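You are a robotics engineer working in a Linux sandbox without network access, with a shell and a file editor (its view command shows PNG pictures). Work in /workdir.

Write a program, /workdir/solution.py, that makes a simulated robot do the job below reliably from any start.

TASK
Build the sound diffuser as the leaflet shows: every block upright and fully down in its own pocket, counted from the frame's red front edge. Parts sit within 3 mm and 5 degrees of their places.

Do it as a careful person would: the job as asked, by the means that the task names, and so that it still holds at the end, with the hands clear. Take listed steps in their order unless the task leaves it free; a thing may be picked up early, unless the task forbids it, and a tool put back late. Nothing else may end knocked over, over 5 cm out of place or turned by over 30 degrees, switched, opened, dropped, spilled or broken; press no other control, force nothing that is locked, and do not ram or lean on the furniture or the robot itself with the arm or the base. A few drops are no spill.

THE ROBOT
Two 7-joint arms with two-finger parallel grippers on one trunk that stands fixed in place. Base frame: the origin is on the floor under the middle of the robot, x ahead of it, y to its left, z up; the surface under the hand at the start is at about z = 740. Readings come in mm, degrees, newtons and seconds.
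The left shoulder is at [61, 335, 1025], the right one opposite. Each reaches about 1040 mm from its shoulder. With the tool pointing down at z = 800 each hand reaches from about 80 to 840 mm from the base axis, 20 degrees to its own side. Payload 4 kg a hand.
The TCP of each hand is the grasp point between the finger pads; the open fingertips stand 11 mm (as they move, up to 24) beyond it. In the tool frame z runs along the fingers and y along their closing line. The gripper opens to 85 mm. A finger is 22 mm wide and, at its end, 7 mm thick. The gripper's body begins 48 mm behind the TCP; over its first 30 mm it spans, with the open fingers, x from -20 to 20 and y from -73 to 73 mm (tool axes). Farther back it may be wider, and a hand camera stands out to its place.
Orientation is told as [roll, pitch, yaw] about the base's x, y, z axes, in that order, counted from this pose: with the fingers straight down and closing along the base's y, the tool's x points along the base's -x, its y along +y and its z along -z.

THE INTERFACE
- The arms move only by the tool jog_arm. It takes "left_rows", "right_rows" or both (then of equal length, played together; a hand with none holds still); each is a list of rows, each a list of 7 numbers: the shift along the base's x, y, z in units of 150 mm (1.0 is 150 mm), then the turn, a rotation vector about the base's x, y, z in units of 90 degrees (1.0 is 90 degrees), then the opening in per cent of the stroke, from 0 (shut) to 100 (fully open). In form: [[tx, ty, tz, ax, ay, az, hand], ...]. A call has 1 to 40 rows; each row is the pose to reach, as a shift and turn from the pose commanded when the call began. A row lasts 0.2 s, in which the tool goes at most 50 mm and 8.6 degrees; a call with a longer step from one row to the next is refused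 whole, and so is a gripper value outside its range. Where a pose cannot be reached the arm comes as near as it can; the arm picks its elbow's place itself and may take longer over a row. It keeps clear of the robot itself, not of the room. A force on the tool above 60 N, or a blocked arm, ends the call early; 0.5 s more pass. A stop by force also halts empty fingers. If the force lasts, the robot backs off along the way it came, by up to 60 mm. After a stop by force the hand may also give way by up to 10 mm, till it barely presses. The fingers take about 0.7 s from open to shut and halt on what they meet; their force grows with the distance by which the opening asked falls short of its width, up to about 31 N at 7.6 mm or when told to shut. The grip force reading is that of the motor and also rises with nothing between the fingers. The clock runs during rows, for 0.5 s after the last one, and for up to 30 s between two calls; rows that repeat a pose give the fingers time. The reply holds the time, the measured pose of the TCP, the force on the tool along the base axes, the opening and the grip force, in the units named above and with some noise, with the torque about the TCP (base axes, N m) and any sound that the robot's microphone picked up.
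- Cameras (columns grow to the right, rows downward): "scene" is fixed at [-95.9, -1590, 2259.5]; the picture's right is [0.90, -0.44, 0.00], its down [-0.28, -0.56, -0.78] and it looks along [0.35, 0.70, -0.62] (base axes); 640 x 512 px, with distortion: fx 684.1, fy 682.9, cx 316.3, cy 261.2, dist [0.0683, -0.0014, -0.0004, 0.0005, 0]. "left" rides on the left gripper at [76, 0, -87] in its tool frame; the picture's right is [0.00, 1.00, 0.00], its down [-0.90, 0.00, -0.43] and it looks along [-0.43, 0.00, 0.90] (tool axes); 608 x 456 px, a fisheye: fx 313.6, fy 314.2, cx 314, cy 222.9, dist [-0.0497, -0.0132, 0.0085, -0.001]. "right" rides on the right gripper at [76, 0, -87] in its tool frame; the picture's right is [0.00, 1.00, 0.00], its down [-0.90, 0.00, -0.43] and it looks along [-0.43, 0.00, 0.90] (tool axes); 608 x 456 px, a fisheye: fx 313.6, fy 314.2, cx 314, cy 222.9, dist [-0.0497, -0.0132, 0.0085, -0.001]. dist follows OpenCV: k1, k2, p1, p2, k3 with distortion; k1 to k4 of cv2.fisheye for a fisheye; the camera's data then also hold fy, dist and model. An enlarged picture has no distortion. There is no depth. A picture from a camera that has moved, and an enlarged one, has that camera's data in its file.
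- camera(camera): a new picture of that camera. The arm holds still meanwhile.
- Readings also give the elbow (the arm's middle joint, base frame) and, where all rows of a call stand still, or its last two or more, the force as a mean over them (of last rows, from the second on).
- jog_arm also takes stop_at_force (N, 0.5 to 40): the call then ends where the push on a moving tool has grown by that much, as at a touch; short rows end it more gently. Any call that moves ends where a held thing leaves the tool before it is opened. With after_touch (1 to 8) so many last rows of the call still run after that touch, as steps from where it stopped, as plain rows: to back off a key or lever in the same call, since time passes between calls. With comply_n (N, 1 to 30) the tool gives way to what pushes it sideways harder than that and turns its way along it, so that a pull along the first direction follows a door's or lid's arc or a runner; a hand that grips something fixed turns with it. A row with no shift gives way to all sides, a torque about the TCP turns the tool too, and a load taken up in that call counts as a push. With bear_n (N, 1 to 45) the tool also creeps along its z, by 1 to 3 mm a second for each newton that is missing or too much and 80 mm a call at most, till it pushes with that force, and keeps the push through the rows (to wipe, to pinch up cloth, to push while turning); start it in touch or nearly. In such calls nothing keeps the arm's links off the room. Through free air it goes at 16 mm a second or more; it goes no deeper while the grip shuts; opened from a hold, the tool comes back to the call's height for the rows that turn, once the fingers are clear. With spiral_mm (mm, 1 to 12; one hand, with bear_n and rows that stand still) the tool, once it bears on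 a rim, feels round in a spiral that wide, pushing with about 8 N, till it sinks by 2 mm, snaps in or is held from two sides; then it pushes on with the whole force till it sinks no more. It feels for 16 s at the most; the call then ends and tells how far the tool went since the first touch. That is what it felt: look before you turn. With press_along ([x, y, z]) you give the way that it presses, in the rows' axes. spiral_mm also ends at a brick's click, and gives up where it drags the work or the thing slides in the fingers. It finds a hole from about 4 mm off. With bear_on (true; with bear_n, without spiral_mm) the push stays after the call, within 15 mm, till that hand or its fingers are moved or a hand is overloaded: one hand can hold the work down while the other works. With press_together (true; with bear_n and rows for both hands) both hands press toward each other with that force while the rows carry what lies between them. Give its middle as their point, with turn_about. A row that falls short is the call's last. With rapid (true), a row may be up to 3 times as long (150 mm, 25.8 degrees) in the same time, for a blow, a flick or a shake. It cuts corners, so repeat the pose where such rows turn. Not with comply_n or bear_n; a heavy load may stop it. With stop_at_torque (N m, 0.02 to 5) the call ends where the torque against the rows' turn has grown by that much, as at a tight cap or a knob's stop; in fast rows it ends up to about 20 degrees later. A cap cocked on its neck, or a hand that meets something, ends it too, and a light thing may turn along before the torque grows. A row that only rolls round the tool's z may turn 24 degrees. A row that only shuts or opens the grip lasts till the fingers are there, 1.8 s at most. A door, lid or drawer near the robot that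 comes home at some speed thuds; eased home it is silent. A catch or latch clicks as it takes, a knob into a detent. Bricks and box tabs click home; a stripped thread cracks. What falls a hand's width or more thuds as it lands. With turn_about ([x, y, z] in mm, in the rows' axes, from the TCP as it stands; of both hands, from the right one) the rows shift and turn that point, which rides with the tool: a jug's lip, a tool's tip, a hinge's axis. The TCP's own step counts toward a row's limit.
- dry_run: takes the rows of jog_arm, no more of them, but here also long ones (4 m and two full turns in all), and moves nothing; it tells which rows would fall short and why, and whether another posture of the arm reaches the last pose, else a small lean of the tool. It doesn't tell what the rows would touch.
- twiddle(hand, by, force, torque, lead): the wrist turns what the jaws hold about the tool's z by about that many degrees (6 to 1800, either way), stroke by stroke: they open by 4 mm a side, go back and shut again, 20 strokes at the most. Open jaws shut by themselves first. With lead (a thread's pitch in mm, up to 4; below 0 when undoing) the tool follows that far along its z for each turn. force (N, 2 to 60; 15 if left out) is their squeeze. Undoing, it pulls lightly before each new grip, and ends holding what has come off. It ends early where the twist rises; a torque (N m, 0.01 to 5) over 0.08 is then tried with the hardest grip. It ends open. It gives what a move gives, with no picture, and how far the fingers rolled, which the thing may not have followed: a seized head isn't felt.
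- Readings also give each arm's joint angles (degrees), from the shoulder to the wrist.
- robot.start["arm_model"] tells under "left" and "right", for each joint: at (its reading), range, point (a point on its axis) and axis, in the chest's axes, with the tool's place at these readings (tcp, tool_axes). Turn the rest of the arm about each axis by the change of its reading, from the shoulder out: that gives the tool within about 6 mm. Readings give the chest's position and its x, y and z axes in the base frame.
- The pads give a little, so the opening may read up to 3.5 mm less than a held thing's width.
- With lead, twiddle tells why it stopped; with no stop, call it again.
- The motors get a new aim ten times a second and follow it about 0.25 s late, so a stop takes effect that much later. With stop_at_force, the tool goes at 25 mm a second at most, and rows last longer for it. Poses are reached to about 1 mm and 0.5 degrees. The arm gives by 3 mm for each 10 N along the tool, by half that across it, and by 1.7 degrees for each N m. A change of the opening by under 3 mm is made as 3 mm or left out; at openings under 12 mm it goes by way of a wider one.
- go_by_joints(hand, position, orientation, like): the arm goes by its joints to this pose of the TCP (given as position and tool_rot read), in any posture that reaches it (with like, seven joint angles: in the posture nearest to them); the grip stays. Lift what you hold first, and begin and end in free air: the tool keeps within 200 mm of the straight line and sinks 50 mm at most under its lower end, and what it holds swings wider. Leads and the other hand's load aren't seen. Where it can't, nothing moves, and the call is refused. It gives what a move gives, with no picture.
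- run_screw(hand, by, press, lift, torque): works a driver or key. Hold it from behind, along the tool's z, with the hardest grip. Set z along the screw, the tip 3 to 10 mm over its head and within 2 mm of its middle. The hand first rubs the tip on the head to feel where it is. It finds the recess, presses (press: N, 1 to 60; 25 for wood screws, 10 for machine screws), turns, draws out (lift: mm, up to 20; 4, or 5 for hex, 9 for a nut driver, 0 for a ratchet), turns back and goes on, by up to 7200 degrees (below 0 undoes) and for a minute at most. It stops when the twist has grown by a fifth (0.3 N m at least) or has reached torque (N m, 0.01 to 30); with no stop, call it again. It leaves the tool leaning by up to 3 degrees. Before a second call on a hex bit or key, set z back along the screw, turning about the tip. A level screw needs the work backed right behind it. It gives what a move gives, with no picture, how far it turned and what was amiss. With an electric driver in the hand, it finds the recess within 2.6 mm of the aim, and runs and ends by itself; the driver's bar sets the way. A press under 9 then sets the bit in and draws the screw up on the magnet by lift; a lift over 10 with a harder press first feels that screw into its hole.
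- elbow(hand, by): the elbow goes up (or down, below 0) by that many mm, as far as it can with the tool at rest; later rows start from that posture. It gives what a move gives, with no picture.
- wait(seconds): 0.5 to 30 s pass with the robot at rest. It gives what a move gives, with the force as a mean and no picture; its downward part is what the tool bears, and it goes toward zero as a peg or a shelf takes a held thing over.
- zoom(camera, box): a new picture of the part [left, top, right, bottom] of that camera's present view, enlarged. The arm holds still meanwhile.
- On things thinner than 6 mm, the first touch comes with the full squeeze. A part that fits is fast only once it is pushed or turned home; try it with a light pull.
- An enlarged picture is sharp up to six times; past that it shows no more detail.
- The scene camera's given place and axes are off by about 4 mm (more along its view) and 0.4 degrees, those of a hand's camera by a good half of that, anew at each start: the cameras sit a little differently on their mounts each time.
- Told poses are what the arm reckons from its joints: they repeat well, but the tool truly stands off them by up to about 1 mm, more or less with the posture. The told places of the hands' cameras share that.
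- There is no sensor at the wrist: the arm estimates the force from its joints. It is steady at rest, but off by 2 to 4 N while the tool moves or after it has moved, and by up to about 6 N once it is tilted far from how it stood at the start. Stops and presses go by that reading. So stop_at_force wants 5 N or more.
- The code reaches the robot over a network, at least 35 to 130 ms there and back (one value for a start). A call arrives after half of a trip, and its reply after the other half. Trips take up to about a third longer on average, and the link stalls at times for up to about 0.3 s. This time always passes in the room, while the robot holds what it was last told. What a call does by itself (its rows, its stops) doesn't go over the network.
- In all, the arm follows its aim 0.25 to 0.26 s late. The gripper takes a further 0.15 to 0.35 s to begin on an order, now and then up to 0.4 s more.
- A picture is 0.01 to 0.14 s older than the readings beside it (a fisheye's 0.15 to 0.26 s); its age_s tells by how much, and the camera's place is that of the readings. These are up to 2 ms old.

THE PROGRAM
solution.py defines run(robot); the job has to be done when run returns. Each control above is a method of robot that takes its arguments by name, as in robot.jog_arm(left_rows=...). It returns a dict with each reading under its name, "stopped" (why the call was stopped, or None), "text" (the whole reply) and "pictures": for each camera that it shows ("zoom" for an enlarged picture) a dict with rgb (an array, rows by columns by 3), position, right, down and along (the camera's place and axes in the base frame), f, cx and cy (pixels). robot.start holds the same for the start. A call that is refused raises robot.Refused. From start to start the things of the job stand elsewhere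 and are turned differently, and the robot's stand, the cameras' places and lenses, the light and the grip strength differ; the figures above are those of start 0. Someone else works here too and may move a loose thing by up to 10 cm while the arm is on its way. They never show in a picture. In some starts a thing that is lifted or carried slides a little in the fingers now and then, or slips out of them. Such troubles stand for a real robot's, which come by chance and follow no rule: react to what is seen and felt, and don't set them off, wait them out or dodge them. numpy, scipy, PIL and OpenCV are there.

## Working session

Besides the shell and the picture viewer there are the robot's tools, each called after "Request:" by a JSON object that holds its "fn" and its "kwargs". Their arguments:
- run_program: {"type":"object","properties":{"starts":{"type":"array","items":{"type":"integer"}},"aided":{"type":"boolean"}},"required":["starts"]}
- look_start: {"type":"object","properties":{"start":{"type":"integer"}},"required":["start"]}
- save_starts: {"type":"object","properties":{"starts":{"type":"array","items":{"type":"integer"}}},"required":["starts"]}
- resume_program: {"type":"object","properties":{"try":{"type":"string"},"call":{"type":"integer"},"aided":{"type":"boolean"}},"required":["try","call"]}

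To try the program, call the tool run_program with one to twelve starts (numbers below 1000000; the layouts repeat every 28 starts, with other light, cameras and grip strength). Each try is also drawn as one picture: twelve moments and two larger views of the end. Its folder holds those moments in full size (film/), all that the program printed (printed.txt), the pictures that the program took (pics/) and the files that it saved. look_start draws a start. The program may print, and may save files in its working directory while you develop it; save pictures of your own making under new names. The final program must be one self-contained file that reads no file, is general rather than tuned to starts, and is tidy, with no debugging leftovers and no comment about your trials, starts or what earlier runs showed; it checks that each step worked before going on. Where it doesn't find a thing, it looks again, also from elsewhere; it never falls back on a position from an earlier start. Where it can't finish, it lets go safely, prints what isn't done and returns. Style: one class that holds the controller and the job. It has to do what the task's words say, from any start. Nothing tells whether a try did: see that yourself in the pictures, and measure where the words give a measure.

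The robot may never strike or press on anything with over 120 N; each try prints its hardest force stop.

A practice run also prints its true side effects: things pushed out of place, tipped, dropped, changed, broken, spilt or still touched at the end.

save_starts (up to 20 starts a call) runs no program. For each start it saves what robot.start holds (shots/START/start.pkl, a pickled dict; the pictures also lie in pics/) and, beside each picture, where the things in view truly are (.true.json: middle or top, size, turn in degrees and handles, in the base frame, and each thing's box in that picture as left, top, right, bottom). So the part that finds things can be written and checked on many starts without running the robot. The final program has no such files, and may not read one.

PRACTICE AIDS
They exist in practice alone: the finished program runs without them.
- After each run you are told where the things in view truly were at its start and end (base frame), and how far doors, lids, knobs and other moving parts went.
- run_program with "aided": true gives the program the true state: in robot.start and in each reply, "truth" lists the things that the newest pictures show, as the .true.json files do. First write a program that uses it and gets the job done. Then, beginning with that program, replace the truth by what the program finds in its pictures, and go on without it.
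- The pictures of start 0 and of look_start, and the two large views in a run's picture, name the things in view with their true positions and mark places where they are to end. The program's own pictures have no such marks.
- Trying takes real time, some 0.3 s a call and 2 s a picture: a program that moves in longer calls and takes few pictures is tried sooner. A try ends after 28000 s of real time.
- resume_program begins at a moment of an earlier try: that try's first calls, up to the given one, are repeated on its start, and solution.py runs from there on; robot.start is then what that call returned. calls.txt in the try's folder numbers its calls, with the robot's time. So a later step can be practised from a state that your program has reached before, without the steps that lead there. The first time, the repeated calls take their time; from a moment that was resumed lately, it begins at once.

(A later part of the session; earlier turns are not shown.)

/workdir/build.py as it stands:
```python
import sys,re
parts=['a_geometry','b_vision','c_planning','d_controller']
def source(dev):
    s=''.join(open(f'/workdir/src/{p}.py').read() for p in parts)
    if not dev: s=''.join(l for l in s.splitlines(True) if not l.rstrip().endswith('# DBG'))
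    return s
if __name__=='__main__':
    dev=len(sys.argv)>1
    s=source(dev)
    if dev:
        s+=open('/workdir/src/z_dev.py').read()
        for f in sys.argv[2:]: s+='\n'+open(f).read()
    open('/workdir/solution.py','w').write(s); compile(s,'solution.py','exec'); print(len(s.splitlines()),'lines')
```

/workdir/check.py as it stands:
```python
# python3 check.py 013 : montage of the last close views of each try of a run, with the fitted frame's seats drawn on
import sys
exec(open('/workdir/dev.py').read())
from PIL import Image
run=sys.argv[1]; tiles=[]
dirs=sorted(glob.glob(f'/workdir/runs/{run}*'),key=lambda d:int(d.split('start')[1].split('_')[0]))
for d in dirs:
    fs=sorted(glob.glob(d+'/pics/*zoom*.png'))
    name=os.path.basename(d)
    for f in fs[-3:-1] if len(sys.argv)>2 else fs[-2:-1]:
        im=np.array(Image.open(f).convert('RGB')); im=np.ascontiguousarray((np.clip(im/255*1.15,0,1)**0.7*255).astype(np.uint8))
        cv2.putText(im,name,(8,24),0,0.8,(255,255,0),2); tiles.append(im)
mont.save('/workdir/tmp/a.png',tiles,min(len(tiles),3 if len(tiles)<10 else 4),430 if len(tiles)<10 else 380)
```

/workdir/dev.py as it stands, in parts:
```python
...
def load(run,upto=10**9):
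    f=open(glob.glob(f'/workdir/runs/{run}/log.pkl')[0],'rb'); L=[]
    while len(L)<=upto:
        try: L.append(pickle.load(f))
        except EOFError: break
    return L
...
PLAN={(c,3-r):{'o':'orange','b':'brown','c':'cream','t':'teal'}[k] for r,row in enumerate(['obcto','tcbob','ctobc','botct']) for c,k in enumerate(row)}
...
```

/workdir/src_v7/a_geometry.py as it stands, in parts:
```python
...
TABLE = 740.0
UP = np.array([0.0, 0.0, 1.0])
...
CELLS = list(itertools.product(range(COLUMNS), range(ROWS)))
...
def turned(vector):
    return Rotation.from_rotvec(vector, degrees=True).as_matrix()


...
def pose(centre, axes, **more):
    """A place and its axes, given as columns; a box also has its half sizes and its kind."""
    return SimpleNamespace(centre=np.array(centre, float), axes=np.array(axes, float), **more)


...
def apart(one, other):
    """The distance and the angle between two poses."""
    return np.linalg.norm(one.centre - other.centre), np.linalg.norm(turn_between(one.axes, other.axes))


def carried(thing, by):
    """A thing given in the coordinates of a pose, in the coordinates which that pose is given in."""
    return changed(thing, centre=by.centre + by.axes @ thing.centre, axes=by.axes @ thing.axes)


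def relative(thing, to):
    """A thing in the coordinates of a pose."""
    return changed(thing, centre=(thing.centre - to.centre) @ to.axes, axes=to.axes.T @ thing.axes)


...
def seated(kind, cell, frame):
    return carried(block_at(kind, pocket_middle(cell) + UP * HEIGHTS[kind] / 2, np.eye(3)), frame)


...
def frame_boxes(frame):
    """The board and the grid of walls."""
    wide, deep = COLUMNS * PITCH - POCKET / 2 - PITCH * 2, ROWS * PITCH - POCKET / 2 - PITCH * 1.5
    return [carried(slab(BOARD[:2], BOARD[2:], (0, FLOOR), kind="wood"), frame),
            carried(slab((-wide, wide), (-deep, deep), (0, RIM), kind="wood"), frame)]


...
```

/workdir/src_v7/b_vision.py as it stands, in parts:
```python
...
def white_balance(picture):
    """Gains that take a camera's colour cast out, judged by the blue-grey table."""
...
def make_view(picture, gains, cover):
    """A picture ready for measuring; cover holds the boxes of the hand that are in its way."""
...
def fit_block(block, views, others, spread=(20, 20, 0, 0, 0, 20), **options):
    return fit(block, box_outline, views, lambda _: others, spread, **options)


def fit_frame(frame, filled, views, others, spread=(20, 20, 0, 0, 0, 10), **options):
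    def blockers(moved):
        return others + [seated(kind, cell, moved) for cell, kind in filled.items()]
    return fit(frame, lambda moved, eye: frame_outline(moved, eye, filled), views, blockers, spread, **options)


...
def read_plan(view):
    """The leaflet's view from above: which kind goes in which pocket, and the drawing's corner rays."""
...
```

Request:
{"fn": "run_program", "kwargs": {"starts": [14,15,16,17,18,19,20,21,22,23,24,25], "aided": false}}

```text
start 14: the program ran to its end; ended at 781 s after 527 calls; force stops 0; side effects: none; picture: runs/024_start14/film.png
truly, at the start (base frame, mm): diffuser frame middle [714.0, 7.0, 755.0], turned -83.0 degrees; cream diffuser block middle [492.0, 224.0, 757.0], turned -122.0 degrees; cream diffuser block middle [615.0, -384.0, 757.0], turned -118.0 degrees; cream diffuser block middle [621.0, 415.0, 757.0], turned -153.0 degrees; cream diffuser block middle [577.0, -279.0, 757.0], turned -87.0 degrees; orange diffuser block middle [491.0, -241.0, 768.0], turned -57.0 degrees; orange diffuser block middle [546.0, -153.0, 768.0], turned -123.0 degrees; cream diffuser block middle [668.0, 318.0, 757.0], turned -94.0 degrees; orange diffuser block middle [500.0, 65.0, 768.0], turned -91.0 degrees; orange diffuser block middle [683.0, -206.0, 768.0], turned -93.0 degrees; teal diffuser block middle [669.0, 254.0, 779.0], turned -92.0 degrees; teal diffuser block middle [664.0, 182.0, 779.0], turned -163.0 degrees; orange diffuser block middle [677.0, -296.0, 768.0], turned -98.0 degrees; teal diffuser block middle [738.0, 318.0, 779.0], turned 15.0 degrees; teal diffuser block middle [767.0, -399.0, 779.0], turned -87.0 degrees; teal diffuser block middle [695.0, -379.0, 779.0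], turned -101.0 degrees
truly, at the end (base frame, mm): diffuser frame middle [714.0, 7.0, 755.0], turned -84.0 degrees; cream diffuser block middle [688.0, 96.0, 775.0], turned -83.0 degrees; cream diffuser block middle [657.0, -46.0, 775.0], turned -83.0 degrees; cream diffuser block middle [739.0, 56.0, 775.0], turned -173.0 degrees; cream diffuser block middle [708.0, -87.0, 775.0], turned -84.0 degrees; orange diffuser block middle [698.0, 5.0, 786.0], turned -84.0 degrees; orange diffuser block middle [778.0, 107.0, 786.0], turned -173.0 degrees; cream diffuser block middle [789.0, 15.0, 775.0], turned -84.0 degrees; orange diffuser block middle [647.0, 46.0, 786.0], turned -83.0 degrees; orange diffuser block middle [749.0, -35.0, 786.0], turned -83.0 degrees; teal diffuser block middle [734.0, 101.0, 797.0], turned -83.0 degrees; teal diffuser block middle [653.0, 0.0, 797.0], turned -173.0 degrees; orange diffuser block middle [800.0, -76.0, 786.0], turned -83.0 degrees; teal diffuser block middle [693.0, 50.0, 797.0], turned 7.0 degrees; teal diffuser block middle [795.0, -30.0, 797.0], turned -83.0 degrees; teal diffuser block middle [662.0, -91.0, 797.0], turned -84.0 degrees
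All blocks are seated.

start 15: the program ran to its end; ended at 801 s after 552 calls; force stops 0; side effects: none; picture: runs/024_start15/film.png
truly, at the start (base frame, mm): diffuser frame middle [564.0, -61.0, 755.0], turned -98.0 degrees; cream diffuser block middle [371.0, 169.0, 757.0], turned -106.0 degrees; cream diffuser block middle [471.0, -388.0, 757.0], turned -71.0 degrees; cream diffuser block middle [562.0, 315.0, 757.0], turned -56.0 degrees; cream diffuser block middle [387.0, -305.0, 757.0], turned -80.0 degrees; orange diffuser block middle [404.0, -392.0, 768.0], turned -85.0 degrees; orange diffuser block middle [438.0, -240.0, 768.0], turned -108.0 degrees; cream diffuser block middle [386.0, 271.0, 757.0], turned -60.0 degrees; orange diffuser block middle [464.0, 134.0, 768.0], turned -83.0 degrees; orange diffuser block middle [557.0, -240.0, 768.0], turned -148.0 degrees; teal diffuser block middle [577.0, 222.0, 779.0], turned -85.0 degrees; teal diffuser block middle [558.0, 127.0, 779.0], turned 136.0 degrees; orange diffuser block middle [564.0, -313.0, 768.0], turned -111.0 degrees; teal diffuser block middle [653.0, 236.0, 779.0], turned -12.0 degrees; teal diffuser block middle [614.0, -478.0, 779.0], turned -117.0 degrees; teal diffuser block middle [595.0, -392.0, 779.0], turned -71.0 degrees
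truly, at the end (base frame, mm): diffuser frame middle [564.0, -61.0, 755.0], turned -98.0 degrees; cream diffuser block middle [639.0, -72.0, 775.0], turned 172.0 degrees; cream diffuser block middle [497.0, -98.0, 775.0], turned -98.0 degrees; cream diffuser block middle [601.0, -19.0, 775.0], turned -8.0 degrees; cream diffuser block middle [561.0, 33.0, 775.0], turned -8.0 degrees; orange diffuser block middle [652.0, 20.0, 786.0], turned -8.0 degrees; orange diffuser block middle [509.0, -6.0, 786.0], turned -98.0 degrees; cream diffuser block middle [536.0, -150.0, 775.0], turned -98.0 degrees; orange diffuser block middle [548.0, -58.0, 786.0], turned -98.0 degrees; orange diffuser block middle [587.0, -111.0, 786.0], turned 172.0 degrees; teal diffuser block middle [607.0, 27.0, 797.0], turned -98.0 degrees; teal diffuser block middle [554.0, -12.0, 797.0], turned 172.0 degrees; orange diffuser block middle [626.0, -162.0, 786.0], turned -98.0 degrees; teal diffuser block middle [503.0, -52.0, 797.0], turned -8.0 degrees; teal diffuser block middle [489.0, -143.0, 797.0], turned -98.0 degrees; teal diffuser block middle [633.0, -116.0, 797.0], turned -98.0 degrees
All blocks are seated.

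start 16: the program ran to its end; ended at 837 s after 575 calls; force stops 0; side effects: none; picture: runs/024_start16/film.png
truly, at the start (base frame, mm): diffuser frame middle [699.0, -164.0, 755.0], turned -96.0 degrees; cream diffuser block middle [590.0, 92.0, 757.0], turned -72.0 degrees; cream diffuser block middle [495.0, -525.0, 757.0], turned 83.0 degrees; cream diffuser block middle [467.0, 157.0, 757.0], turned -112.0 degrees; cream diffuser block middle [570.0, -398.0, 757.0], turned -98.0 degrees; orange diffuser block middle [643.0, -513.0, 768.0], turned -97.0 degrees; orange diffuser block middle [512.0, -315.0, 768.0], turned -101.0 degrees; cream diffuser block middle [574.0, 212.0, 757.0], turned -123.0 degrees; orange diffuser block middle [510.0, 24.0, 768.0], turned -88.0 degrees; orange diffuser block middle [698.0, -340.0, 768.0], turned -69.0 degrees; teal diffuser block middle [703.0, 116.0, 779.0], turned -79.0 degrees; teal diffuser block middle [678.0, 43.0, 779.0], turned -98.0 degrees; orange diffuser block middle [634.0, -339.0, 768.0], turned -89.0 degrees; teal diffuser block middle [662.0, 225.0, 779.0], turned -90.0 degrees; teal diffuser block middle [644.0, -586.0, 779.0], turned -68.0 degrees; teal diffuser block middle [730.0, -462.0, 779.0], turned 77.0 degrees
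truly, at the end (base frame, mm): diffuser frame middle [699.0, -164.0, 755.0], turned -96.0 degrees; cream diffuser block middle [693.0, -71.0, 775.0], turned -97.0 degrees; cream diffuser block middle [734.0, -122.0, 775.0], turned 84.0 degrees; cream diffuser block middle [632.0, -203.0, 775.0], turned 174.0 degrees; cream diffuser block middle [673.0, -253.0, 775.0], turned -96.0 degrees; orange diffuser block middle [765.0, -264.0, 786.0], turned -97.0 degrees; orange diffuser block middle [724.0, -213.0, 786.0], turned -97.0 degrees; cream diffuser block middle [774.0, -173.0, 775.0], turned 174.0 degrees; orange diffuser block middle [684.0, -162.0, 786.0], turned -96.0 degrees; orange diffuser block middle [642.0, -112.0, 786.0], turned -96.0 degrees; teal diffuser block middle [628.0, -249.0, 797.0], turned -96.0 degrees; teal diffuser block middle [769.0, -217.0, 797.0], turned -96.0 degrees; orange diffuser block middle [785.0, -81.0, 786.0], turned -6.0 degrees; teal diffuser block middle [738.0, -75.0, 797.0], turned -96.0 degrees; teal diffuser block middle [687.0, -117.0, 797.0], turned -6.0 degrees; teal diffuser block middle [637.0, -158.0, 797.0], turned 84.0 degrees
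All blocks are seated.

start 17: the program ran to its end; ended at 956 s after 624 calls; force stops 0; side effects: none; picture: runs/024_start17/film.png
truly, at the start (base frame, mm): diffuser frame middle [674.0, -15.0, 755.0], turned -94.0 degrees; cream diffuser block middle [618.0, 236.0, 757.0], turned -127.0 degrees; cream diffuser block middle [639.0, -451.0, 757.0], turned -124.0 degrees; cream diffuser block middle [502.0, 342.0, 757.0], turned -128.0 degrees; cream diffuser block middle [479.0, -227.0, 757.0], turned -55.0 degrees; orange diffuser block middle [506.0, -338.0, 768.0], turned -2.0 degrees; orange diffuser block middle [487.0, -134.0, 768.0], turned -100.0 degrees; cream diffuser block middle [492.0, 224.0, 757.0], turned -100.0 degrees; orange diffuser block middle [483.0, 98.0, 768.0], turned -82.0 degrees; orange diffuser block middle [598.0, -196.0, 768.0], turned -84.0 degrees; teal diffuser block middle [715.0, 256.0, 779.0], turned -117.0 degrees; teal diffuser block middle [719.0, 177.0, 779.0], turned -79.0 degrees; orange diffuser block middle [666.0, -279.0, 768.0], turned -54.0 degrees; teal diffuser block middle [673.0, 374.0, 779.0], turned -84.0 degrees; teal diffuser block middle [769.0, -374.0, 779.0], turned -67.0 degrees; teal diffuser block middle [675.0, -371.0, 779.0], turned -149.0 degrees
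truly, at the end (base frame, mm): diffuser frame middle [674.0, -16.0, 755.0], turned -94.0 degrees; cream diffuser block middle [707.0, 28.0, 775.0], turned -94.0 degrees; cream diffuser block middle [651.0, -106.0, 775.0], turned 176.0 degrees; cream diffuser block middle [665.0, 77.0, 775.0], turned -94.0 degrees; cream diffuser block middle [749.0, -22.0, 775.0], turned -94.0 degrees; orange diffuser block middle [658.0, -15.0, 786.0], turned -4.0 degrees; orange diffuser block middle [756.0, 71.0, 786.0], turned -94.0 degrees; cream diffuser block middle [609.0, -58.0, 775.0], turned -94.0 degrees; orange diffuser block middle [616.0, 34.0, 786.0], turned -94.0 degrees; orange diffuser block middle [700.0, -64.0, 786.0], turned -94.0 degrees; teal diffuser block middle [612.0, -12.0, 797.0], turned -94.0 degrees; teal diffuser block middle [710.0, 73.0, 797.0], turned -94.0 degrees; orange diffuser block middle [743.0, -113.0, 786.0], turned -4.0 degrees; teal diffuser block middle [661.0, 32.0, 797.0], turned -94.0 degrees; teal diffuser block middle [746.0, -68.0, 797.0], turned -94.0 degrees; teal diffuser block middle [605.0, -103.0, 797.0], turned 176.0 degrees
All blocks are seated.

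start 18: the program ran to its end; ended at 727 s after 507 calls; force stops 0; side effects: none; picture: runs/024_start18/film.png
truly, at the start (base frame, mm): diffuser frame middle [723.0, -54.0, 755.0], turned -80.0 degrees; cream diffuser block middle [506.0, 209.0, 757.0], turned -58.0 degrees; cream diffuser block middle [563.0, -449.0, 757.0], turned -98.0 degrees; cream diffuser block middle [683.0, 304.0, 757.0], turned 19.0 degrees; cream diffuser block middle [581.0, -316.0, 757.0], turned -59.0 degrees; orange diffuser block middle [502.0, -349.0, 768.0], turned -61.0 degrees; orange diffuser block middle [519.0, -149.0, 768.0], turned -59.0 degrees; cream diffuser block middle [602.0, 228.0, 757.0], turned -122.0 degrees; orange diffuser block middle [466.0, 5.0, 768.0], turned -75.0 degrees; orange diffuser block middle [632.0, -238.0, 768.0], turned -117.0 degrees; teal diffuser block middle [758.0, 240.0, 779.0], turned -115.0 degrees; teal diffuser block middle [556.0, 19.0, 779.0], turned -100.0 degrees; orange diffuser block middle [671.0, -342.0, 768.0], turned -81.0 degrees; teal diffuser block middle [677.0, 206.0, 779.0], turned -100.0 degrees; teal diffuser block middle [726.0, -406.0, 779.0], turned -93.0 degrees; teal diffuser block middle [746.0, -311.0, 779.0], turned -92.0 degrees
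truly, at the end (base frame, mm): diffuser frame middle [723.0, -54.0, 755.0], turned -80.0 degrees; cream diffuser block middle [745.0, -4.0, 775.0], turned -81.0 degrees; cream diffuser block middle [670.0, -110.0, 775.0], turned -81.0 degrees; cream diffuser block middle [692.0, 34.0, 775.0], turned 9.0 degrees; cream diffuser block middle [723.0, -147.0, 775.0], turned -81.0 degrees; orange diffuser block middle [783.0, 50.0, 786.0], turned 9.0 degrees; orange diffuser block middle [761.0, -95.0, 786.0], turned -80.0 degrees; cream diffuser block middle [799.0, -41.0, 775.0], turned -170.0 degrees; orange diffuser block middle [655.0, -19.0, 786.0], turned -81.0 degrees; orange diffuser block middle [707.0, -57.0, 786.0], turned -80.0 degrees; teal diffuser block middle [737.0, 42.0, 797.0], turned -80.0 degrees; teal diffuser block middle [663.0, -64.0, 797.0], turned -171.0 degrees; orange diffuser block middle [813.0, -133.0, 786.0], turned -81.0 degrees; teal diffuser block middle [700.0, -11.0, 797.0], turned -80.0 degrees; teal diffuser block middle [806.0, -87.0, 797.0], turned -81.0 degrees; teal diffuser block middle [678.0, -154.0, 797.0], turned -81.0 degrees
All blocks are seated.

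start 19: the program ran to its end; ended at 780 s after 537 calls; force stops 0; side effects: none; picture: runs/024_start19/film.png
truly, at the start (base frame, mm): diffuser frame middle [696.0, 9.0, 755.0], turned -2.0 degrees; cream diffuser block middle [510.0, 127.0, 757.0], turned -93.0 degrees; cream diffuser block middle [510.0, -399.0, 757.0], turned -65.0 degrees; cream diffuser block middle [542.0, 391.0, 757.0], turned -53.0 degrees; cream diffuser block middle [520.0, -252.0, 757.0], turned -111.0 degrees; orange diffuser block middle [521.0, -335.0, 768.0], turned -90.0 degrees; orange diffuser block middle [499.0, -126.0, 768.0], turned -116.0 degrees; cream diffuser block middle [497.0, 304.0, 757.0], turned -104.0 degrees; orange diffuser block middle [572.0, 164.0, 768.0], turned -95.0 degrees; orange diffuser block middle [671.0, -148.0, 768.0], turned -73.0 degrees; teal diffuser block middle [719.0, 256.0, 779.0], turned -72.0 degrees; teal diffuser block middle [702.0, 175.0, 779.0], turned -64.0 degrees; orange diffuser block middle [603.0, -205.0, 768.0], turned -83.0 degrees; teal diffuser block middle [667.0, 339.0, 779.0], turned -85.0 degrees; teal diffuser block middle [788.0, -430.0, 779.0], turned -97.0 degrees; teal diffuser block middle [662.0, -382.0, 779.0], turned -107.0 degrees
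truly, at the end (base frame, mm): diffuser frame middle [696.0, 9.0, 755.0], turned -2.0 degrees; cream diffuser block middle [699.0, 85.0, 775.0], turned -92.0 degrees; cream diffuser block middle [741.0, -54.0, 775.0], turned -92.0 degrees; cream diffuser block middle [604.0, -4.0, 775.0], turned -91.0 degrees; cream diffuser block middle [788.0, -9.0, 775.0], turned -92.0 degrees; orange diffuser block middle [696.0, -7.0, 786.0], turned -92.0 degrees; orange diffuser block middle [744.0, 37.0, 786.0], turned -92.0 degrees; cream diffuser block middle [651.0, 40.0, 775.0], turned -92.0 degrees; orange diffuser block middle [791.0, 82.0, 786.0], turned -92.0 degrees; orange diffuser block middle [607.0, 88.0, 786.0], turned -2.0 degrees; teal diffuser block middle [650.0, -5.0, 797.0], turned -92.0 degrees; teal diffuser block middle [605.0, 42.0, 797.0], turned -92.0 degrees; orange diffuser block middle [649.0, -52.0, 786.0], turned -92.0 degrees; teal diffuser block middle [745.0, 83.0, 797.0], turned -92.0 degrees; teal diffuser block middle [786.0, -56.0, 797.0], turned -92.0 degrees; teal diffuser block middle [694.0, -53.0, 797.0], turned -92.0 degrees
All blocks are seated.

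start 20: the program ran to its end; ended at 849 s after 558 calls; force stops 0; side effects: none; picture: runs/024_start20/film.png
truly, at the start (base frame, mm): diffuser frame middle [633.0, 45.0, 755.0], turned -90.0 degrees; cream diffuser block middle [458.0, 238.0, 757.0], turned -103.0 degrees; cream diffuser block middle [486.0, -391.0, 757.0], turned -70.0 degrees; cream diffuser block middle [575.0, 497.0, 757.0], turned 85.0 degrees; cream diffuser block middle [433.0, -140.0, 757.0], turned -75.0 degrees; orange diffuser block middle [441.0, -244.0, 768.0], turned -73.0 degrees; orange diffuser block middle [464.0, -37.0, 768.0], turned 74.0 degrees; cream diffuser block middle [562.0, 380.0, 757.0], turned -122.0 degrees; orange diffuser block middle [545.0, 224.0, 768.0], turned -116.0 degrees; orange diffuser block middle [617.0, -133.0, 768.0], turned 165.0 degrees; teal diffuser block middle [600.0, 310.0, 779.0], turned -73.0 degrees; teal diffuser block middle [636.0, 216.0, 779.0], turned -138.0 degrees; orange diffuser block middle [637.0, -224.0, 768.0], turned -87.0 degrees; teal diffuser block middle [678.0, 364.0, 779.0], turned -110.0 degrees; teal diffuser block middle [675.0, -388.0, 779.0], turned -78.0 degrees; teal diffuser block middle [610.0, -313.0, 779.0], turned 178.0 degrees
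truly, at the end (base frame, mm): diffuser frame middle [633.0, 45.0, 755.0], turned -90.0 degrees; cream diffuser block middle [617.0, 137.0, 775.0], turned -90.0 degrees; cream diffuser block middle [618.0, -47.0, 775.0], turned -90.0 degrees; cream diffuser block middle [710.0, 45.0, 775.0], turned 90.0 degrees; cream diffuser block middle [571.0, -2.0, 775.0], turned -90.0 degrees; orange diffuser block middle [709.0, -47.0, 786.0], turned 90.0 degrees; orange diffuser block middle [571.0, 91.0, 786.0], turned 90.0 degrees; cream diffuser block middle [663.0, 91.0, 775.0], turned -90.0 degrees; orange diffuser block middle [709.0, 137.0, 786.0], turned -90.0 degrees; orange diffuser block middle [617.0, 45.0, 786.0], turned -180.0 degrees; teal diffuser block middle [664.0, 136.0, 797.0], turned -90.0 degrees; teal diffuser block middle [709.0, -1.0, 797.0], turned 180.0 degrees; orange diffuser block middle [663.0, -1.0, 786.0], turned -90.0 degrees; teal diffuser block middle [617.0, 91.0, 797.0], turned -90.0 degrees; teal diffuser block middle [571.0, -48.0, 797.0], turned -90.0 degrees; teal diffuser block middle [571.0, 45.0, 797.0], turned 179.0 degrees
All blocks are seated.

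start 21: the program ran to its end; ended at 979 s after 648 calls; force stops 0; side effects: none; picture: runs/024_start21/film.png
truly, at the start (base frame, mm): diffuser frame middle [610.0, -110.0, 755.0], turned -90.0 degrees; cream diffuser block middle [385.0, 142.0, 757.0], turned -102.0 degrees; cream diffuser block middle [608.0, -412.0, 757.0], turned -85.0 degrees; cream diffuser block middle [399.0, 286.0, 757.0], turned -82.0 degrees; cream diffuser block middle [483.0, -359.0, 757.0], turned -109.0 degrees; orange diffuser block middle [431.0, -443.0, 768.0], turned -87.0 degrees; orange diffuser block middle [505.0, -283.0, 768.0], turned -88.0 degrees; cream diffuser block middle [491.0, 157.0, 757.0], turned -173.0 degrees; orange diffuser block middle [394.0, 55.0, 768.0], turned -86.0 degrees; orange diffuser block middle [457.0, -200.0, 768.0], turned -115.0 degrees; teal diffuser block middle [647.0, 166.0, 779.0], turned -111.0 degrees; teal diffuser block middle [599.0, 50.0, 779.0], turned -92.0 degrees; orange diffuser block middle [583.0, -281.0, 768.0], turned -98.0 degrees; teal diffuser block middle [572.0, 156.0, 779.0], turned -52.0 degrees; teal diffuser block middle [660.0, -478.0, 779.0], turned -75.0 degrees; teal diffuser block middle [584.0, -476.0, 779.0], turned -111.0 degrees
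truly, at the end (base frame, mm): diffuser frame middle [610.0, -110.0, 755.0], turned -90.0 degrees; cream diffuser block middle [686.0, -110.0, 775.0], turned 180.0 degrees; cream diffuser block middle [641.0, -64.0, 775.0], turned -1.0 degrees; cream diffuser block middle [593.0, -202.0, 775.0], turned 180.0 degrees; cream diffuser block middle [547.0, -156.0, 775.0], turned 179.0 degrees; orange diffuser block middle [548.0, -64.0, 786.0], turned -91.0 degrees; orange diffuser block middle [594.0, -110.0, 786.0], turned -90.0 degrees; cream diffuser block middle [595.0, -18.0, 775.0], turned 90.0 degrees; orange diffuser block middle [686.0, -203.0, 786.0], turned -90.0 degrees; orange diffuser block middle [687.0, -19.0, 786.0], turned -90.0 degrees; teal diffuser block middle [641.0, -18.0, 797.0], turned -90.0 degrees; teal diffuser block middle [594.0, -64.0, 797.0], turned -91.0 degrees; orange diffuser block middle [640.0, -156.0, 786.0], turned -90.0 degrees; teal diffuser block middle [686.0, -157.0, 797.0], turned -90.0 degrees; teal diffuser block middle [547.0, -202.0, 797.0], turned -91.0 degrees; teal diffuser block middle [548.0, -109.0, 797.0], turned -90.0 degrees
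All blocks are seated.

start 22: the program ran to its end; ended at 1146 s after 734 calls; force stops 0; side effects: none; picture: runs/024_start22/film.png
truly, at the start (base frame, mm): diffuser frame middle [597.0, -11.0, 755.0], turned -89.0 degrees; cream diffuser block middle [451.0, 233.0, 757.0], turned -90.0 degrees; cream diffuser block middle [615.0, -448.0, 757.0], turned -62.0 degrees; cream diffuser block middle [516.0, 421.0, 757.0], turned -53.0 degrees; cream diffuser block middle [536.0, -256.0, 757.0], turned -90.0 degrees; orange diffuser block middle [425.0, -261.0, 768.0], turned -70.0 degrees; orange diffuser block middle [418.0, -56.0, 768.0], turned -99.0 degrees; cream diffuser block middle [489.0, 346.0, 757.0], turned -77.0 degrees; orange diffuser block middle [535.0, 174.0, 768.0], turned -147.0 degrees; orange diffuser block middle [575.0, -198.0, 768.0], turned -87.0 degrees; teal diffuser block middle [618.0, 267.0, 779.0], turned -100.0 degrees; teal diffuser block middle [633.0, 195.0, 779.0], turned 16.0 degrees; orange diffuser block middle [644.0, -269.0, 768.0], turned -73.0 degrees; teal diffuser block middle [638.0, 352.0, 779.0], turned -126.0 degrees; teal diffuser block middle [736.0, -427.0, 779.0], turned -101.0 degrees; teal diffuser block middle [649.0, -373.0, 779.0], turned -128.0 degrees
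truly, at the end (base frame, mm): diffuser frame middle [597.0, -11.0, 755.0], turned -89.0 degrees; cream diffuser block middle [672.0, -9.0, 775.0], turned 91.0 degrees; cream diffuser block middle [584.0, -104.0, 775.0], turned -88.0 degrees; cream diffuser block middle [626.0, 36.0, 775.0], turned -88.0 degrees; cream diffuser block middle [537.0, -59.0, 775.0], turned -89.0 degrees; orange diffuser block middle [534.0, 34.0, 786.0], turned -178.0 degrees; orange diffuser block middle [671.0, 83.0, 786.0], turned -88.0 degrees; cream diffuser block middle [579.0, 81.0, 775.0], turned 2.0 degrees; orange diffuser block middle [581.0, -11.0, 786.0], turned -178.0 degrees; orange diffuser block middle [676.0, -102.0, 786.0], turned -88.0 degrees; teal diffuser block middle [535.0, -13.0, 797.0], turned 92.0 degrees; teal diffuser block middle [625.0, 81.0, 797.0], turned 2.0 degrees; orange diffuser block middle [629.0, -57.0, 786.0], turned -89.0 degrees; teal diffuser block middle [580.0, 35.0, 797.0], turned -88.0 degrees; teal diffuser block middle [537.0, -105.0, 797.0], turned -88.0 degrees; teal diffuser block middle [674.0, -56.0, 797.0], turned -88.0 degrees
All blocks are seated.

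start 23: the program ran to its end; ended at 777 s after 501 calls; force stops 0; side effects: none; picture: runs/024_start23/film.png
truly, at the start (base frame, mm): diffuser frame middle [682.0, -159.0, 755.0], turned -97.0 degrees; cream diffuser block middle [543.0, 106.0, 757.0], turned -105.0 degrees; cream diffuser block middle [466.0, -559.0, 757.0], turned -67.0 degrees; cream diffuser block middle [466.0, 274.0, 757.0], turned -111.0 degrees; cream diffuser block middle [624.0, -423.0, 757.0], turned -108.0 degrees; orange diffuser block middle [455.0, -472.0, 768.0], turned -80.0 degrees; orange diffuser block middle [423.0, -271.0, 768.0], turned -114.0 degrees; cream diffuser block middle [457.0, 165.0, 757.0], turned -120.0 degrees; orange diffuser block middle [437.0, -85.0, 768.0], turned -90.0 degrees; orange diffuser block middle [642.0, -342.0, 768.0], turned -106.0 degrees; teal diffuser block middle [630.0, 110.0, 779.0], turned -99.0 degrees; teal diffuser block middle [630.0, 24.0, 779.0], turned -79.0 degrees; orange diffuser block middle [508.0, -335.0, 768.0], turned -88.0 degrees; teal diffuser block middle [607.0, 173.0, 779.0], turned -93.0 degrees; teal diffuser block middle [656.0, -598.0, 779.0], turned 0.0 degrees; teal diffuser block middle [745.0, -514.0, 779.0], turned -128.0 degrees
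truly, at the end (base frame, mm): diffuser frame middle [682.0, -159.0, 755.0], turned -97.0 degrees; cream diffuser block middle [678.0, -65.0, 775.0], turned -97.0 degrees; cream diffuser block middle [717.0, -117.0, 775.0], turned -8.0 degrees; cream diffuser block middle [757.0, -169.0, 775.0], turned 172.0 degrees; cream diffuser block middle [615.0, -197.0, 775.0], turned -97.0 degrees; orange diffuser block middle [666.0, -157.0, 786.0], turned -97.0 degrees; orange diffuser block middle [626.0, -106.0, 786.0], turned -97.0 degrees; cream diffuser block middle [655.0, -248.0, 775.0], turned 173.0 degrees; orange diffuser block middle [746.0, -260.0, 786.0], turned -97.0 degrees; orange diffuser block middle [769.0, -77.0, 786.0], turned -98.0 degrees; teal diffuser block middle [751.0, -214.0, 797.0], turned 173.0 degrees; teal diffuser block middle [609.0, -242.0, 797.0], turned -97.0 degrees; orange diffuser block middle [706.0, -208.0, 786.0], turned -98.0 degrees; teal diffuser block middle [723.0, -72.0, 797.0], turned 173.0 degrees; teal diffuser block middle [620.0, -151.0, 797.0], turned -7.0 degrees; teal diffuser block middle [671.0, -111.0, 797.0], turned -97.0 degrees
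All blocks are seated.

start 24: the program ran to its end; ended at 753 s after 500 calls; force stops 0; side effects: none; picture: runs/024_start24/film.png
truly, at the start (base frame, mm): diffuser frame middle [661.0, 38.0, 755.0], turned -88.0 degrees; cream diffuser block middle [511.0, 239.0, 757.0], turned -126.0 degrees; cream diffuser block middle [655.0, -359.0, 757.0], turned 151.0 degrees; cream diffuser block middle [462.0, 322.0, 757.0], turned 79.0 degrees; cream diffuser block middle [519.0, -198.0, 757.0], turned -116.0 degrees; orange diffuser block middle [544.0, -303.0, 768.0], turned -73.0 degrees; orange diffuser block middle [525.0, -136.0, 768.0], turned -90.0 degrees; cream diffuser block middle [556.0, 351.0, 757.0], turned -82.0 degrees; orange diffuser block middle [486.0, 101.0, 768.0], turned -52.0 degrees; orange diffuser block middle [658.0, -127.0, 768.0], turned -96.0 degrees; teal diffuser block middle [689.0, 301.0, 779.0], turned -101.0 degrees; teal diffuser block middle [683.0, 222.0, 779.0], turned -9.0 degrees; orange diffuser block middle [664.0, -253.0, 768.0], turned -110.0 degrees; teal diffuser block middle [690.0, 381.0, 779.0], turned -54.0 degrees; teal diffuser block middle [726.0, -370.0, 779.0], turned -105.0 degrees; teal diffuser block middle [773.0, -304.0, 779.0], turned -112.0 degrees
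truly, at the end (base frame, mm): diffuser frame middle [661.0, 38.0, 755.0], turned -88.0 degrees; cream diffuser block middle [689.0, 85.0, 775.0], turned -88.0 degrees; cream diffuser block middle [649.0, -54.0, 775.0], turned -178.0 degrees; cream diffuser block middle [641.0, 129.0, 775.0], turned 92.0 degrees; cream diffuser block middle [601.0, -10.0, 775.0], turned -178.0 degrees; orange diffuser block middle [693.0, -6.0, 786.0], turned -88.0 degrees; orange diffuser block middle [645.0, 37.0, 786.0], turned -88.0 degrees; cream diffuser block middle [737.0, 41.0, 775.0], turned -88.0 degrees; orange diffuser block middle [741.0, -50.0, 786.0], turned -88.0 degrees; orange diffuser block middle [733.0, 133.0, 786.0], turned -88.0 degrees; teal diffuser block middle [688.0, 131.0, 797.0], turned -88.0 degrees; teal diffuser block middle [599.0, 36.0, 797.0], turned 3.0 degrees; orange diffuser block middle [598.0, 82.0, 786.0], turned -88.0 degrees; teal diffuser block middle [643.0, 83.0, 797.0], turned -87.0 degrees; teal diffuser block middle [739.0, -5.0, 797.0], turned -88.0 degrees; teal diffuser block middle [603.0, -56.0, 797.0], turned -88.0 degrees
All blocks are seated.

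start 25: the program ran to its end; ended at 737 s after 504 calls; force stops 0; side effects: none; picture: runs/024_start25/film.png
truly, at the start (base frame, mm): diffuser frame middle [613.0, -153.0, 755.0], turned -91.0 degrees; cream diffuser block middle [555.0, 26.0, 757.0], turned -56.0 degrees; cream diffuser block middle [510.0, -556.0, 757.0], turned -87.0 degrees; cream diffuser block middle [463.0, 231.0, 757.0], turned -138.0 degrees; cream diffuser block middle [533.0, -377.0, 757.0], turned -113.0 degrees; orange diffuser block middle [601.0, -480.0, 768.0], turned -108.0 degrees; orange diffuser block middle [457.0, -336.0, 768.0], turned -68.0 degrees; cream diffuser block middle [559.0, 101.0, 757.0], turned -98.0 degrees; orange diffuser block middle [463.0, -12.0, 768.0], turned -158.0 degrees; orange diffuser block middle [605.0, -346.0, 768.0], turned -107.0 degrees; teal diffuser block middle [623.0, 88.0, 779.0], turned -86.0 degrees; teal diffuser block middle [684.0, 54.0, 779.0], turned -93.0 degrees; orange diffuser block middle [610.0, -413.0, 768.0], turned -100.0 degrees; teal diffuser block middle [637.0, 241.0, 779.0], turned -109.0 degrees; teal diffuser block middle [617.0, -576.0, 779.0], turned -86.0 degrees; teal diffuser block middle [682.0, -514.0, 779.0], turned -77.0 degrees
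truly, at the end (base frame, mm): diffuser frame middle [613.0, -153.0, 755.0], turned -91.0 degrees; cream diffuser block middle [550.0, -198.0, 775.0], turned -91.0 degrees; cream diffuser block middle [689.0, -154.0, 775.0], turned -91.0 degrees; cream diffuser block middle [595.0, -244.0, 775.0], turned 179.0 degrees; cream diffuser block middle [644.0, -108.0, 775.0], turned -91.0 degrees; orange diffuser block middle [598.0, -153.0, 786.0], turned -91.0 degrees; orange diffuser block middle [551.0, -106.0, 786.0], turned -91.0 degrees; cream diffuser block middle [599.0, -62.0, 775.0], turned -91.0 degrees; orange diffuser block middle [642.0, -200.0, 786.0], turned 179.0 degrees; orange diffuser block middle [688.0, -247.0, 786.0], turned -91.0 degrees; teal diffuser block middle [549.0, -244.0, 797.0], turned -91.0 degrees; teal diffuser block middle [597.0, -108.0, 797.0], turned -91.0 degrees; orange diffuser block middle [691.0, -62.0, 786.0], turned -91.0 degrees; teal diffuser block middle [644.0, -62.0, 797.0], turned -91.0 degrees; teal diffuser block middle [688.0, -201.0, 797.0], turned -91.0 degrees; teal diffuser block middle [551.0, -152.0, 797.0], turned -91.0 degrees
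All blocks are seated.
```

```bash
cd /workdir && ls runs/024_start19 && cat runs/024_start19/printed.txt | cut -c1-200 | head; head -12 runs/024_start22/calls.txt | cut -c1-200; grep -i -c "left" runs/024_start22/calls.txt; ls runs/024_start19/pics | tail -8; ls runs/024_start19/film; python3 check.py 024
```

```text
calls.txt
film
film.png
pics
printed.txt
solution.py
All blocks are seated.
1 1.4 s jog_arm
2 8.5 s go_by_joints
3 9.7 s jog_arm
4 16.6 s go_by_joints
5 18.2 s jog_arm
6 18.3 s camera
7 21.4 s jog_arm
8 21.4 s camera
9 23.5 s jog_arm
10 23.6 s camera
11 26.0 s jog_arm
12 26.1 s camera
0
578_zoom.json
578_zoom.png
581_zoom.json
581_zoom.png
583_zoom.json
583_zoom.png
585_zoom.json
585_zoom.png
00_0s.png
01_31s.png
02_68s.png
03_106s.png
04_135s.png
05_193s.png
06_242s.png
07_333s.png
08_414s.png
09_519s.png
10_713s.png
11_780s.png
```

View /workdir/tmp/a.png

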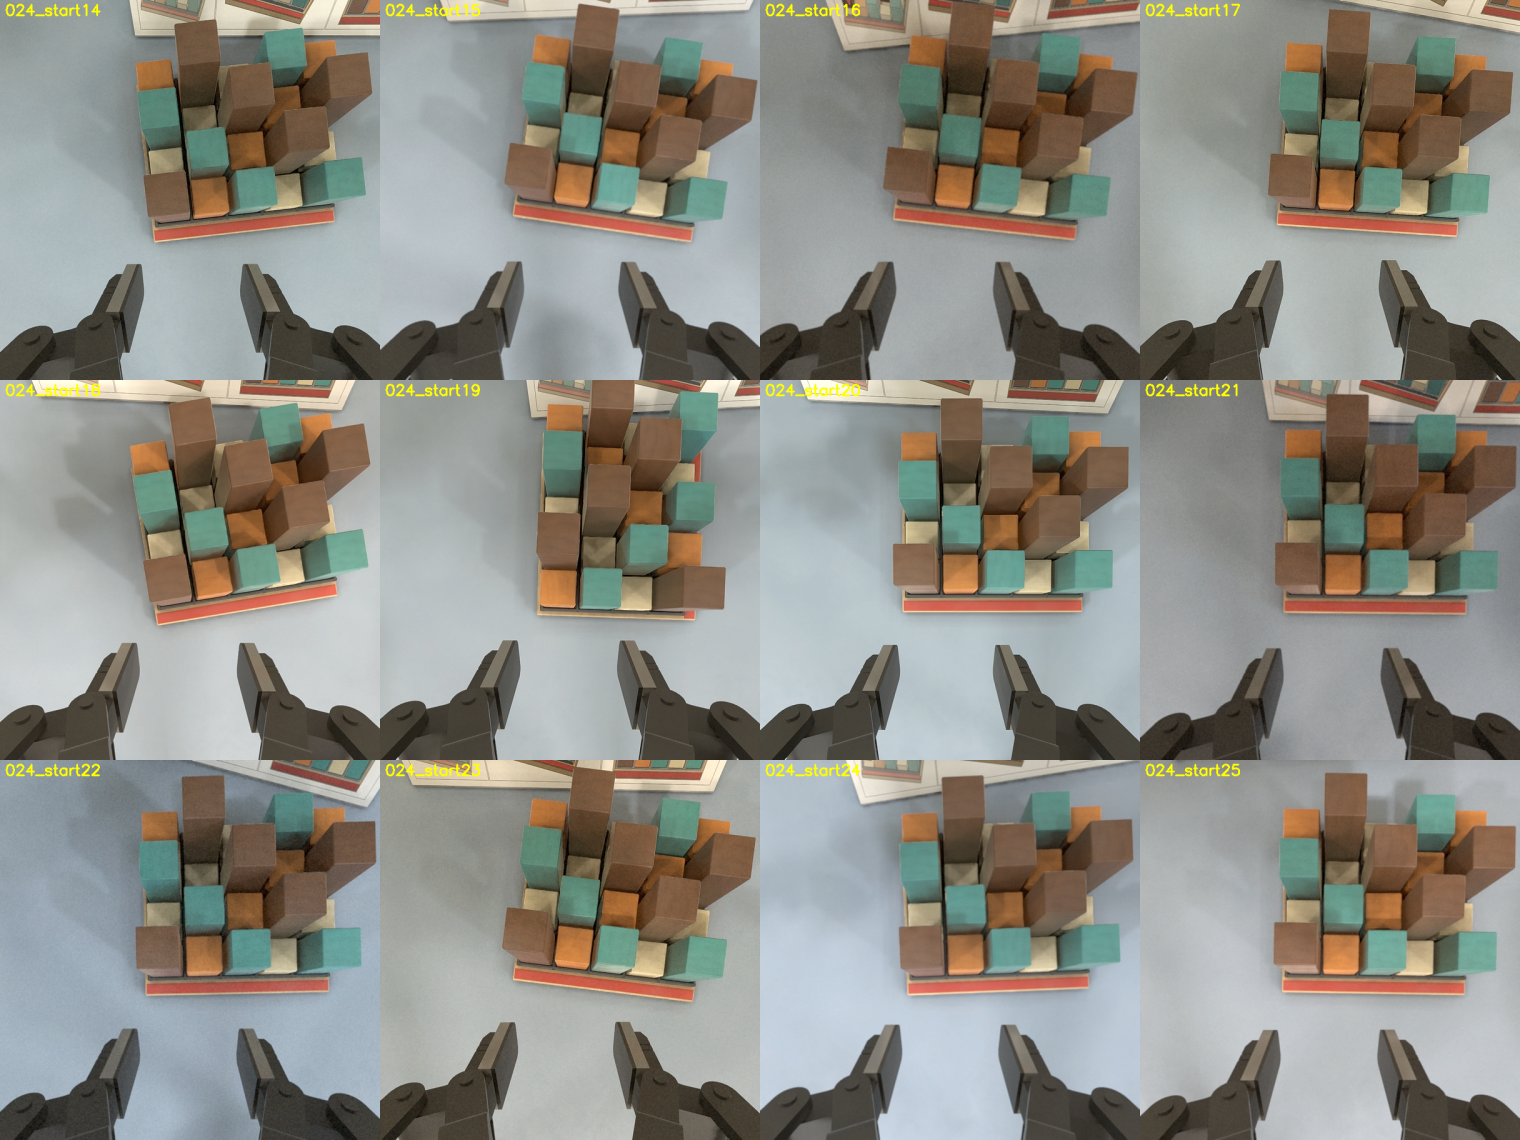

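```bash
cd /workdir && cat > tmp/m1.py <<'E'
exec(open('/workdir/dev.py').read())
T={14:"714 7 -84|c 688 96 -83|c 657 -46 -83|c 739 56 -173|c 708 -87 -84|o 698 5 -84|o 778 107 -173|c 789 15 -84|o 647 46 -83|o 749 -35 -83|t 734 101 -83|t 653 0 -173|o 800 -76 -83|t 693 50 7|t 795 -30 -83|t 662 -91 -84",
15:"564 -61 -98|c 639 -72 172|c 497 -98 -98|c 601 -19 -8|c 561 33 -8|o 652 20 -8|o 509 -6 -98|c 536 -150 -98|o 548 -58 -98|o 587 -111 172|t 607 27 -98|t 554 -12 172|o 626 -162 -98|t 503 -52 -8|t 489 -143 -98|t 633 -116 -98",
16:"699 -164 -96|c 693 -71 -97|c 734 -122 84|c 632 -203 174|c 673 -253 -96|o 765 -264 -97|o 724 -213 -97|c 774 -173 174|o 684 -162 -96|o 642 -112 -96|t 628 -249 -96|t 769 -217 -96|o 785 -81 -6|t 738 -75 -96|t 687 -117 -6|t 637 -158 84",
17:"674 -16 -94|c 707 28 -94|c 651 -106 176|c 665 77 -94|c 749 -22 -94|o 658 -15 -4|o 756 71 -94|c 609 -58 -94|o 616 34 -94|o 700 -64 -94|t 612 -12 -94|t 710 73 -94|o 743 -113 -4|t 661 32 -94|t 746 -68 -94|t 605 -103 176",
18:"723 -54 -80|c 745 -4 -81|c 670 -110 -81|c 692 34 9|c 723 -147 -81|o 783 50 9|o 761 -95 -80|c 799 -41 -170|o 655 -19 -81|o 707 -57 -80|t 737 42 -80|t 663 -64 -171|o 813 -133 -81|t 700 -11 -80|t 806 -87 -81|t 678 -154 -81",
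19:"696 9 -2|c 699 85 -92|c 741 -54 -92|c 604 -4 -91|c 788 -9 -92|o 696 -7 -92|o 744 37 -92|c 651 40 -92|o 791 82 -92|o 607 88 -2|t 650 -5 -92|t 605 42 -92|o 649 -52 -92|t 745 83 -92|t 786 -56 -92|t 694 -53 -92",
20:"633 45 -90|c 617 137 -90|c 618 -47 -90|c 710 45 90|c 571 -2 -90|o 709 -47 90|o 571 91 90|c 663 91 -90|o 709 137 -90|o 617 45 -180|t 664 136 -90|t 709 -1 180|o 663 -1 -90|t 617 91 -90|t 571 -48 -90|t 571 45 179",
21:"610 -110 -90|c 686 -110 180|c 641 -64 -1|c 593 -202 180|c 547 -156 179|o 548 -64 -91|o 594 -110 -90|c 595 -18 90|o 686 -203 -90|o 687 -19 -90|t 641 -18 -90|t 594 -64 -91|o 640 -156 -90|t 686 -157 -90|t 547 -202 -91|t 548 -109 -90",
22:"597 -11 -89|c 672 -9 91|c 584 -104 -88|c 626 36 -88|c 537 -59 -89|o 534 34 -178|o 671 83 -88|c 579 81 2|o 581 -11 -178|o 676 -102 -88|t 535 -13 92|t 625 81 2|o 629 -57 -89|t 580 35 -88|t 537 -105 -88|t 674 -56 -88",
23:"682 -159 -97|c 678 -65 -97|c 717 -117 -8|c 757 -169 172|c 615 -197 -97|o 666 -157 -97|o 626 -106 -97|c 655 -248 173|o 746 -260 -97|o 769 -77 -98|t 751 -214 173|t 609 -242 -97|o 706 -208 -98|t 723 -72 173|t 620 -151 -7|t 671 -111 -97",
24:"661 38 -88|c 689 85 -88|c 649 -54 -178|c 641 129 92|c 601 -10 -178|o 693 -6 -88|o 645 37 -88|c 737 41 -88|o 741 -50 -88|o 733 133 -88|t 688 131 -88|t 599 36 3|o 598 82 -88|t 643 83 -87|t 739 -5 -88|t 603 -56 -88",
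25:"613 -153 -91|c 550 -198 -91|c 689 -154 -91|c 595 -244 179|c 644 -108 -91|o 598 -153 -91|o 551 -106 -91|c 599 -62 -91|o 642 -200 179|o 688 -247 -91|t 549 -244 -91|t 597 -108 -91|o 691 -62 -91|t 644 -62 -91|t 688 -201 -91|t 551 -152 -91"}
import json
from PIL import Image
def dbg(*a): pass
def pic(f):
    p=json.load(open(f[:-3]+'json')); p['rgb']=np.array(Image.open(f).convert('RGB')); return p
def measure(run,s,text):
    parts=text.split('|'); x,y,a=map(float,parts[0].split()); ax=turned(UP*a)
    fr=pose(np.array([x,y,TABLE])+7*ax[:,1],ax); off=[];ang=[];cells=set()
    for p in parts[1:]:
        k,bx,by,ba=p.split(); q=np.array([float(bx),float(by)])
        d,c=min((np.linalg.norm(seated(PLAN[c],c,fr).centre[:2]-q),c) for c in CELLS if PLAN[c][0]==k)
        off.append(d); cells.add(c); ang.append(abs((float(ba)-a+45)%90-45))
    d=f'/workdir/runs/{run}_start{s}'; zs=sorted(glob.glob(d+'/pics/*zoom.png'),key=lambda f:int(os.path.basename(f).split('_')[0]))
    views=[]
    for f in zs[-3:]:
        p=pic(f); v=make_view(p,white_balance(p),[])
        g=fit_frame(fr,PLAN,[v],[],spread=(8,8,5,1,1,3),reaches=(8,5,3,1.5,1.5))
        v.camera=carried(relative(v.camera,g),fr); views.append(v)
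    blocks={c:seated(PLAN[c],c,fr) for c in CELLS}; res=[]
    for c in CELLS:
        if PLAN[c]=='brown':
            b=fit_block(blocks[c],views,[o for k,o in blocks.items() if k!=c]+frame_boxes(fr),(5,)*6,reaches=(6,4,2,1.5))
            res.append((np.linalg.norm((b.centre-blocks[c].centre)[:2]),abs((b.centre+b.axes[:,2]*50)[2]-858),apart(b,blocks[c])[1],b.support))
    res=np.array(res)
    plans=[read_plan(make_view(pic(f),white_balance(pic(zs[0])),[])) for f in zs[8:10]]
    calls=[l.split() for l in open(d+'/calls.txt')]
    print(s,'truth: cells',len(cells),'max off %.1f mm %.0f deg'%(max(off),max(ang)),'| browns xy %.1f top %.1f ang %.1f min support %.2f'%(*res[:,:3].max(0),res[:,3].min()),'| leaflet same',[p and p.plan==PLAN for p in plans],'| waits',sum(c[3]=='wait' for c in calls))
if __name__=='__main__':
    for s,t in T.items(): measure('024',s,t)
E
python3 tmp/m1.py; grep -v -E "^[0-9]+ [0-9.]+ s [a-z_]+$" runs/024_start22/calls.txt | head
```

```text
14 truth: cells 15 max off 2.0 mm 1 deg | browns xy 1.7 top 1.0 ang 1.4 min support 0.69 | leaflet same [True, True] | waits 0
15 truth: cells 15 max off 1.3 mm 0 deg | browns xy 1.7 top 0.7 ang 1.2 min support 0.65 | leaflet same [True, True] | waits 0
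16 truth: cells 15 max off 1.2 mm 1 deg | browns xy 2.7 top 1.0 ang 3.8 min support 0.62 | leaflet same [True, True] | waits 5
17 truth: cells 15 max off 1.1 mm 0 deg | browns xy 1.3 top 0.8 ang 1.3 min support 0.70 | leaflet same [True, True] | waits 3
18 truth: cells 15 max off 1.8 mm 1 deg | browns xy 2.1 top 1.5 ang 1.5 min support 0.73 | leaflet same [True, True] | waits 0
19 truth: cells 15 max off 1.3 mm 1 deg | browns xy 1.3 top 1.4 ang 1.6 min support 0.67 | leaflet same [True, True] | waits 1
20 truth: cells 15 max off 1.4 mm 1 deg | browns xy 2.8 top 1.1 ang 2.9 min support 0.68 | leaflet same [True, True] | waits 2
21 truth: cells 15 max off 1.4 mm 1 deg | browns xy 2.2 top 1.3 ang 3.0 min support 0.73 | leaflet same [True, True] | waits 4
22 truth: cells 15 max off 1.6 mm 1 deg | browns xy 1.4 top 1.1 ang 1.5 min support 0.62 | leaflet same [True, True] | waits 8
23 truth: cells 15 max off 1.0 mm 1 deg | browns xy 2.1 top 0.5 ang 3.0 min support 0.71 | leaflet same [True, True] | waits 0
24 truth: cells 15 max off 1.5 mm 1 deg | browns xy 2.0 top 1.0 ang 3.2 min support 0.62 | leaflet same [True, True] | waits 0
25 truth: cells 15 max off 1.5 mm 0 deg | browns xy 1.1 top 1.1 ang 1.5 min support 0.74 | leaflet same [True, True] | waits 0
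```

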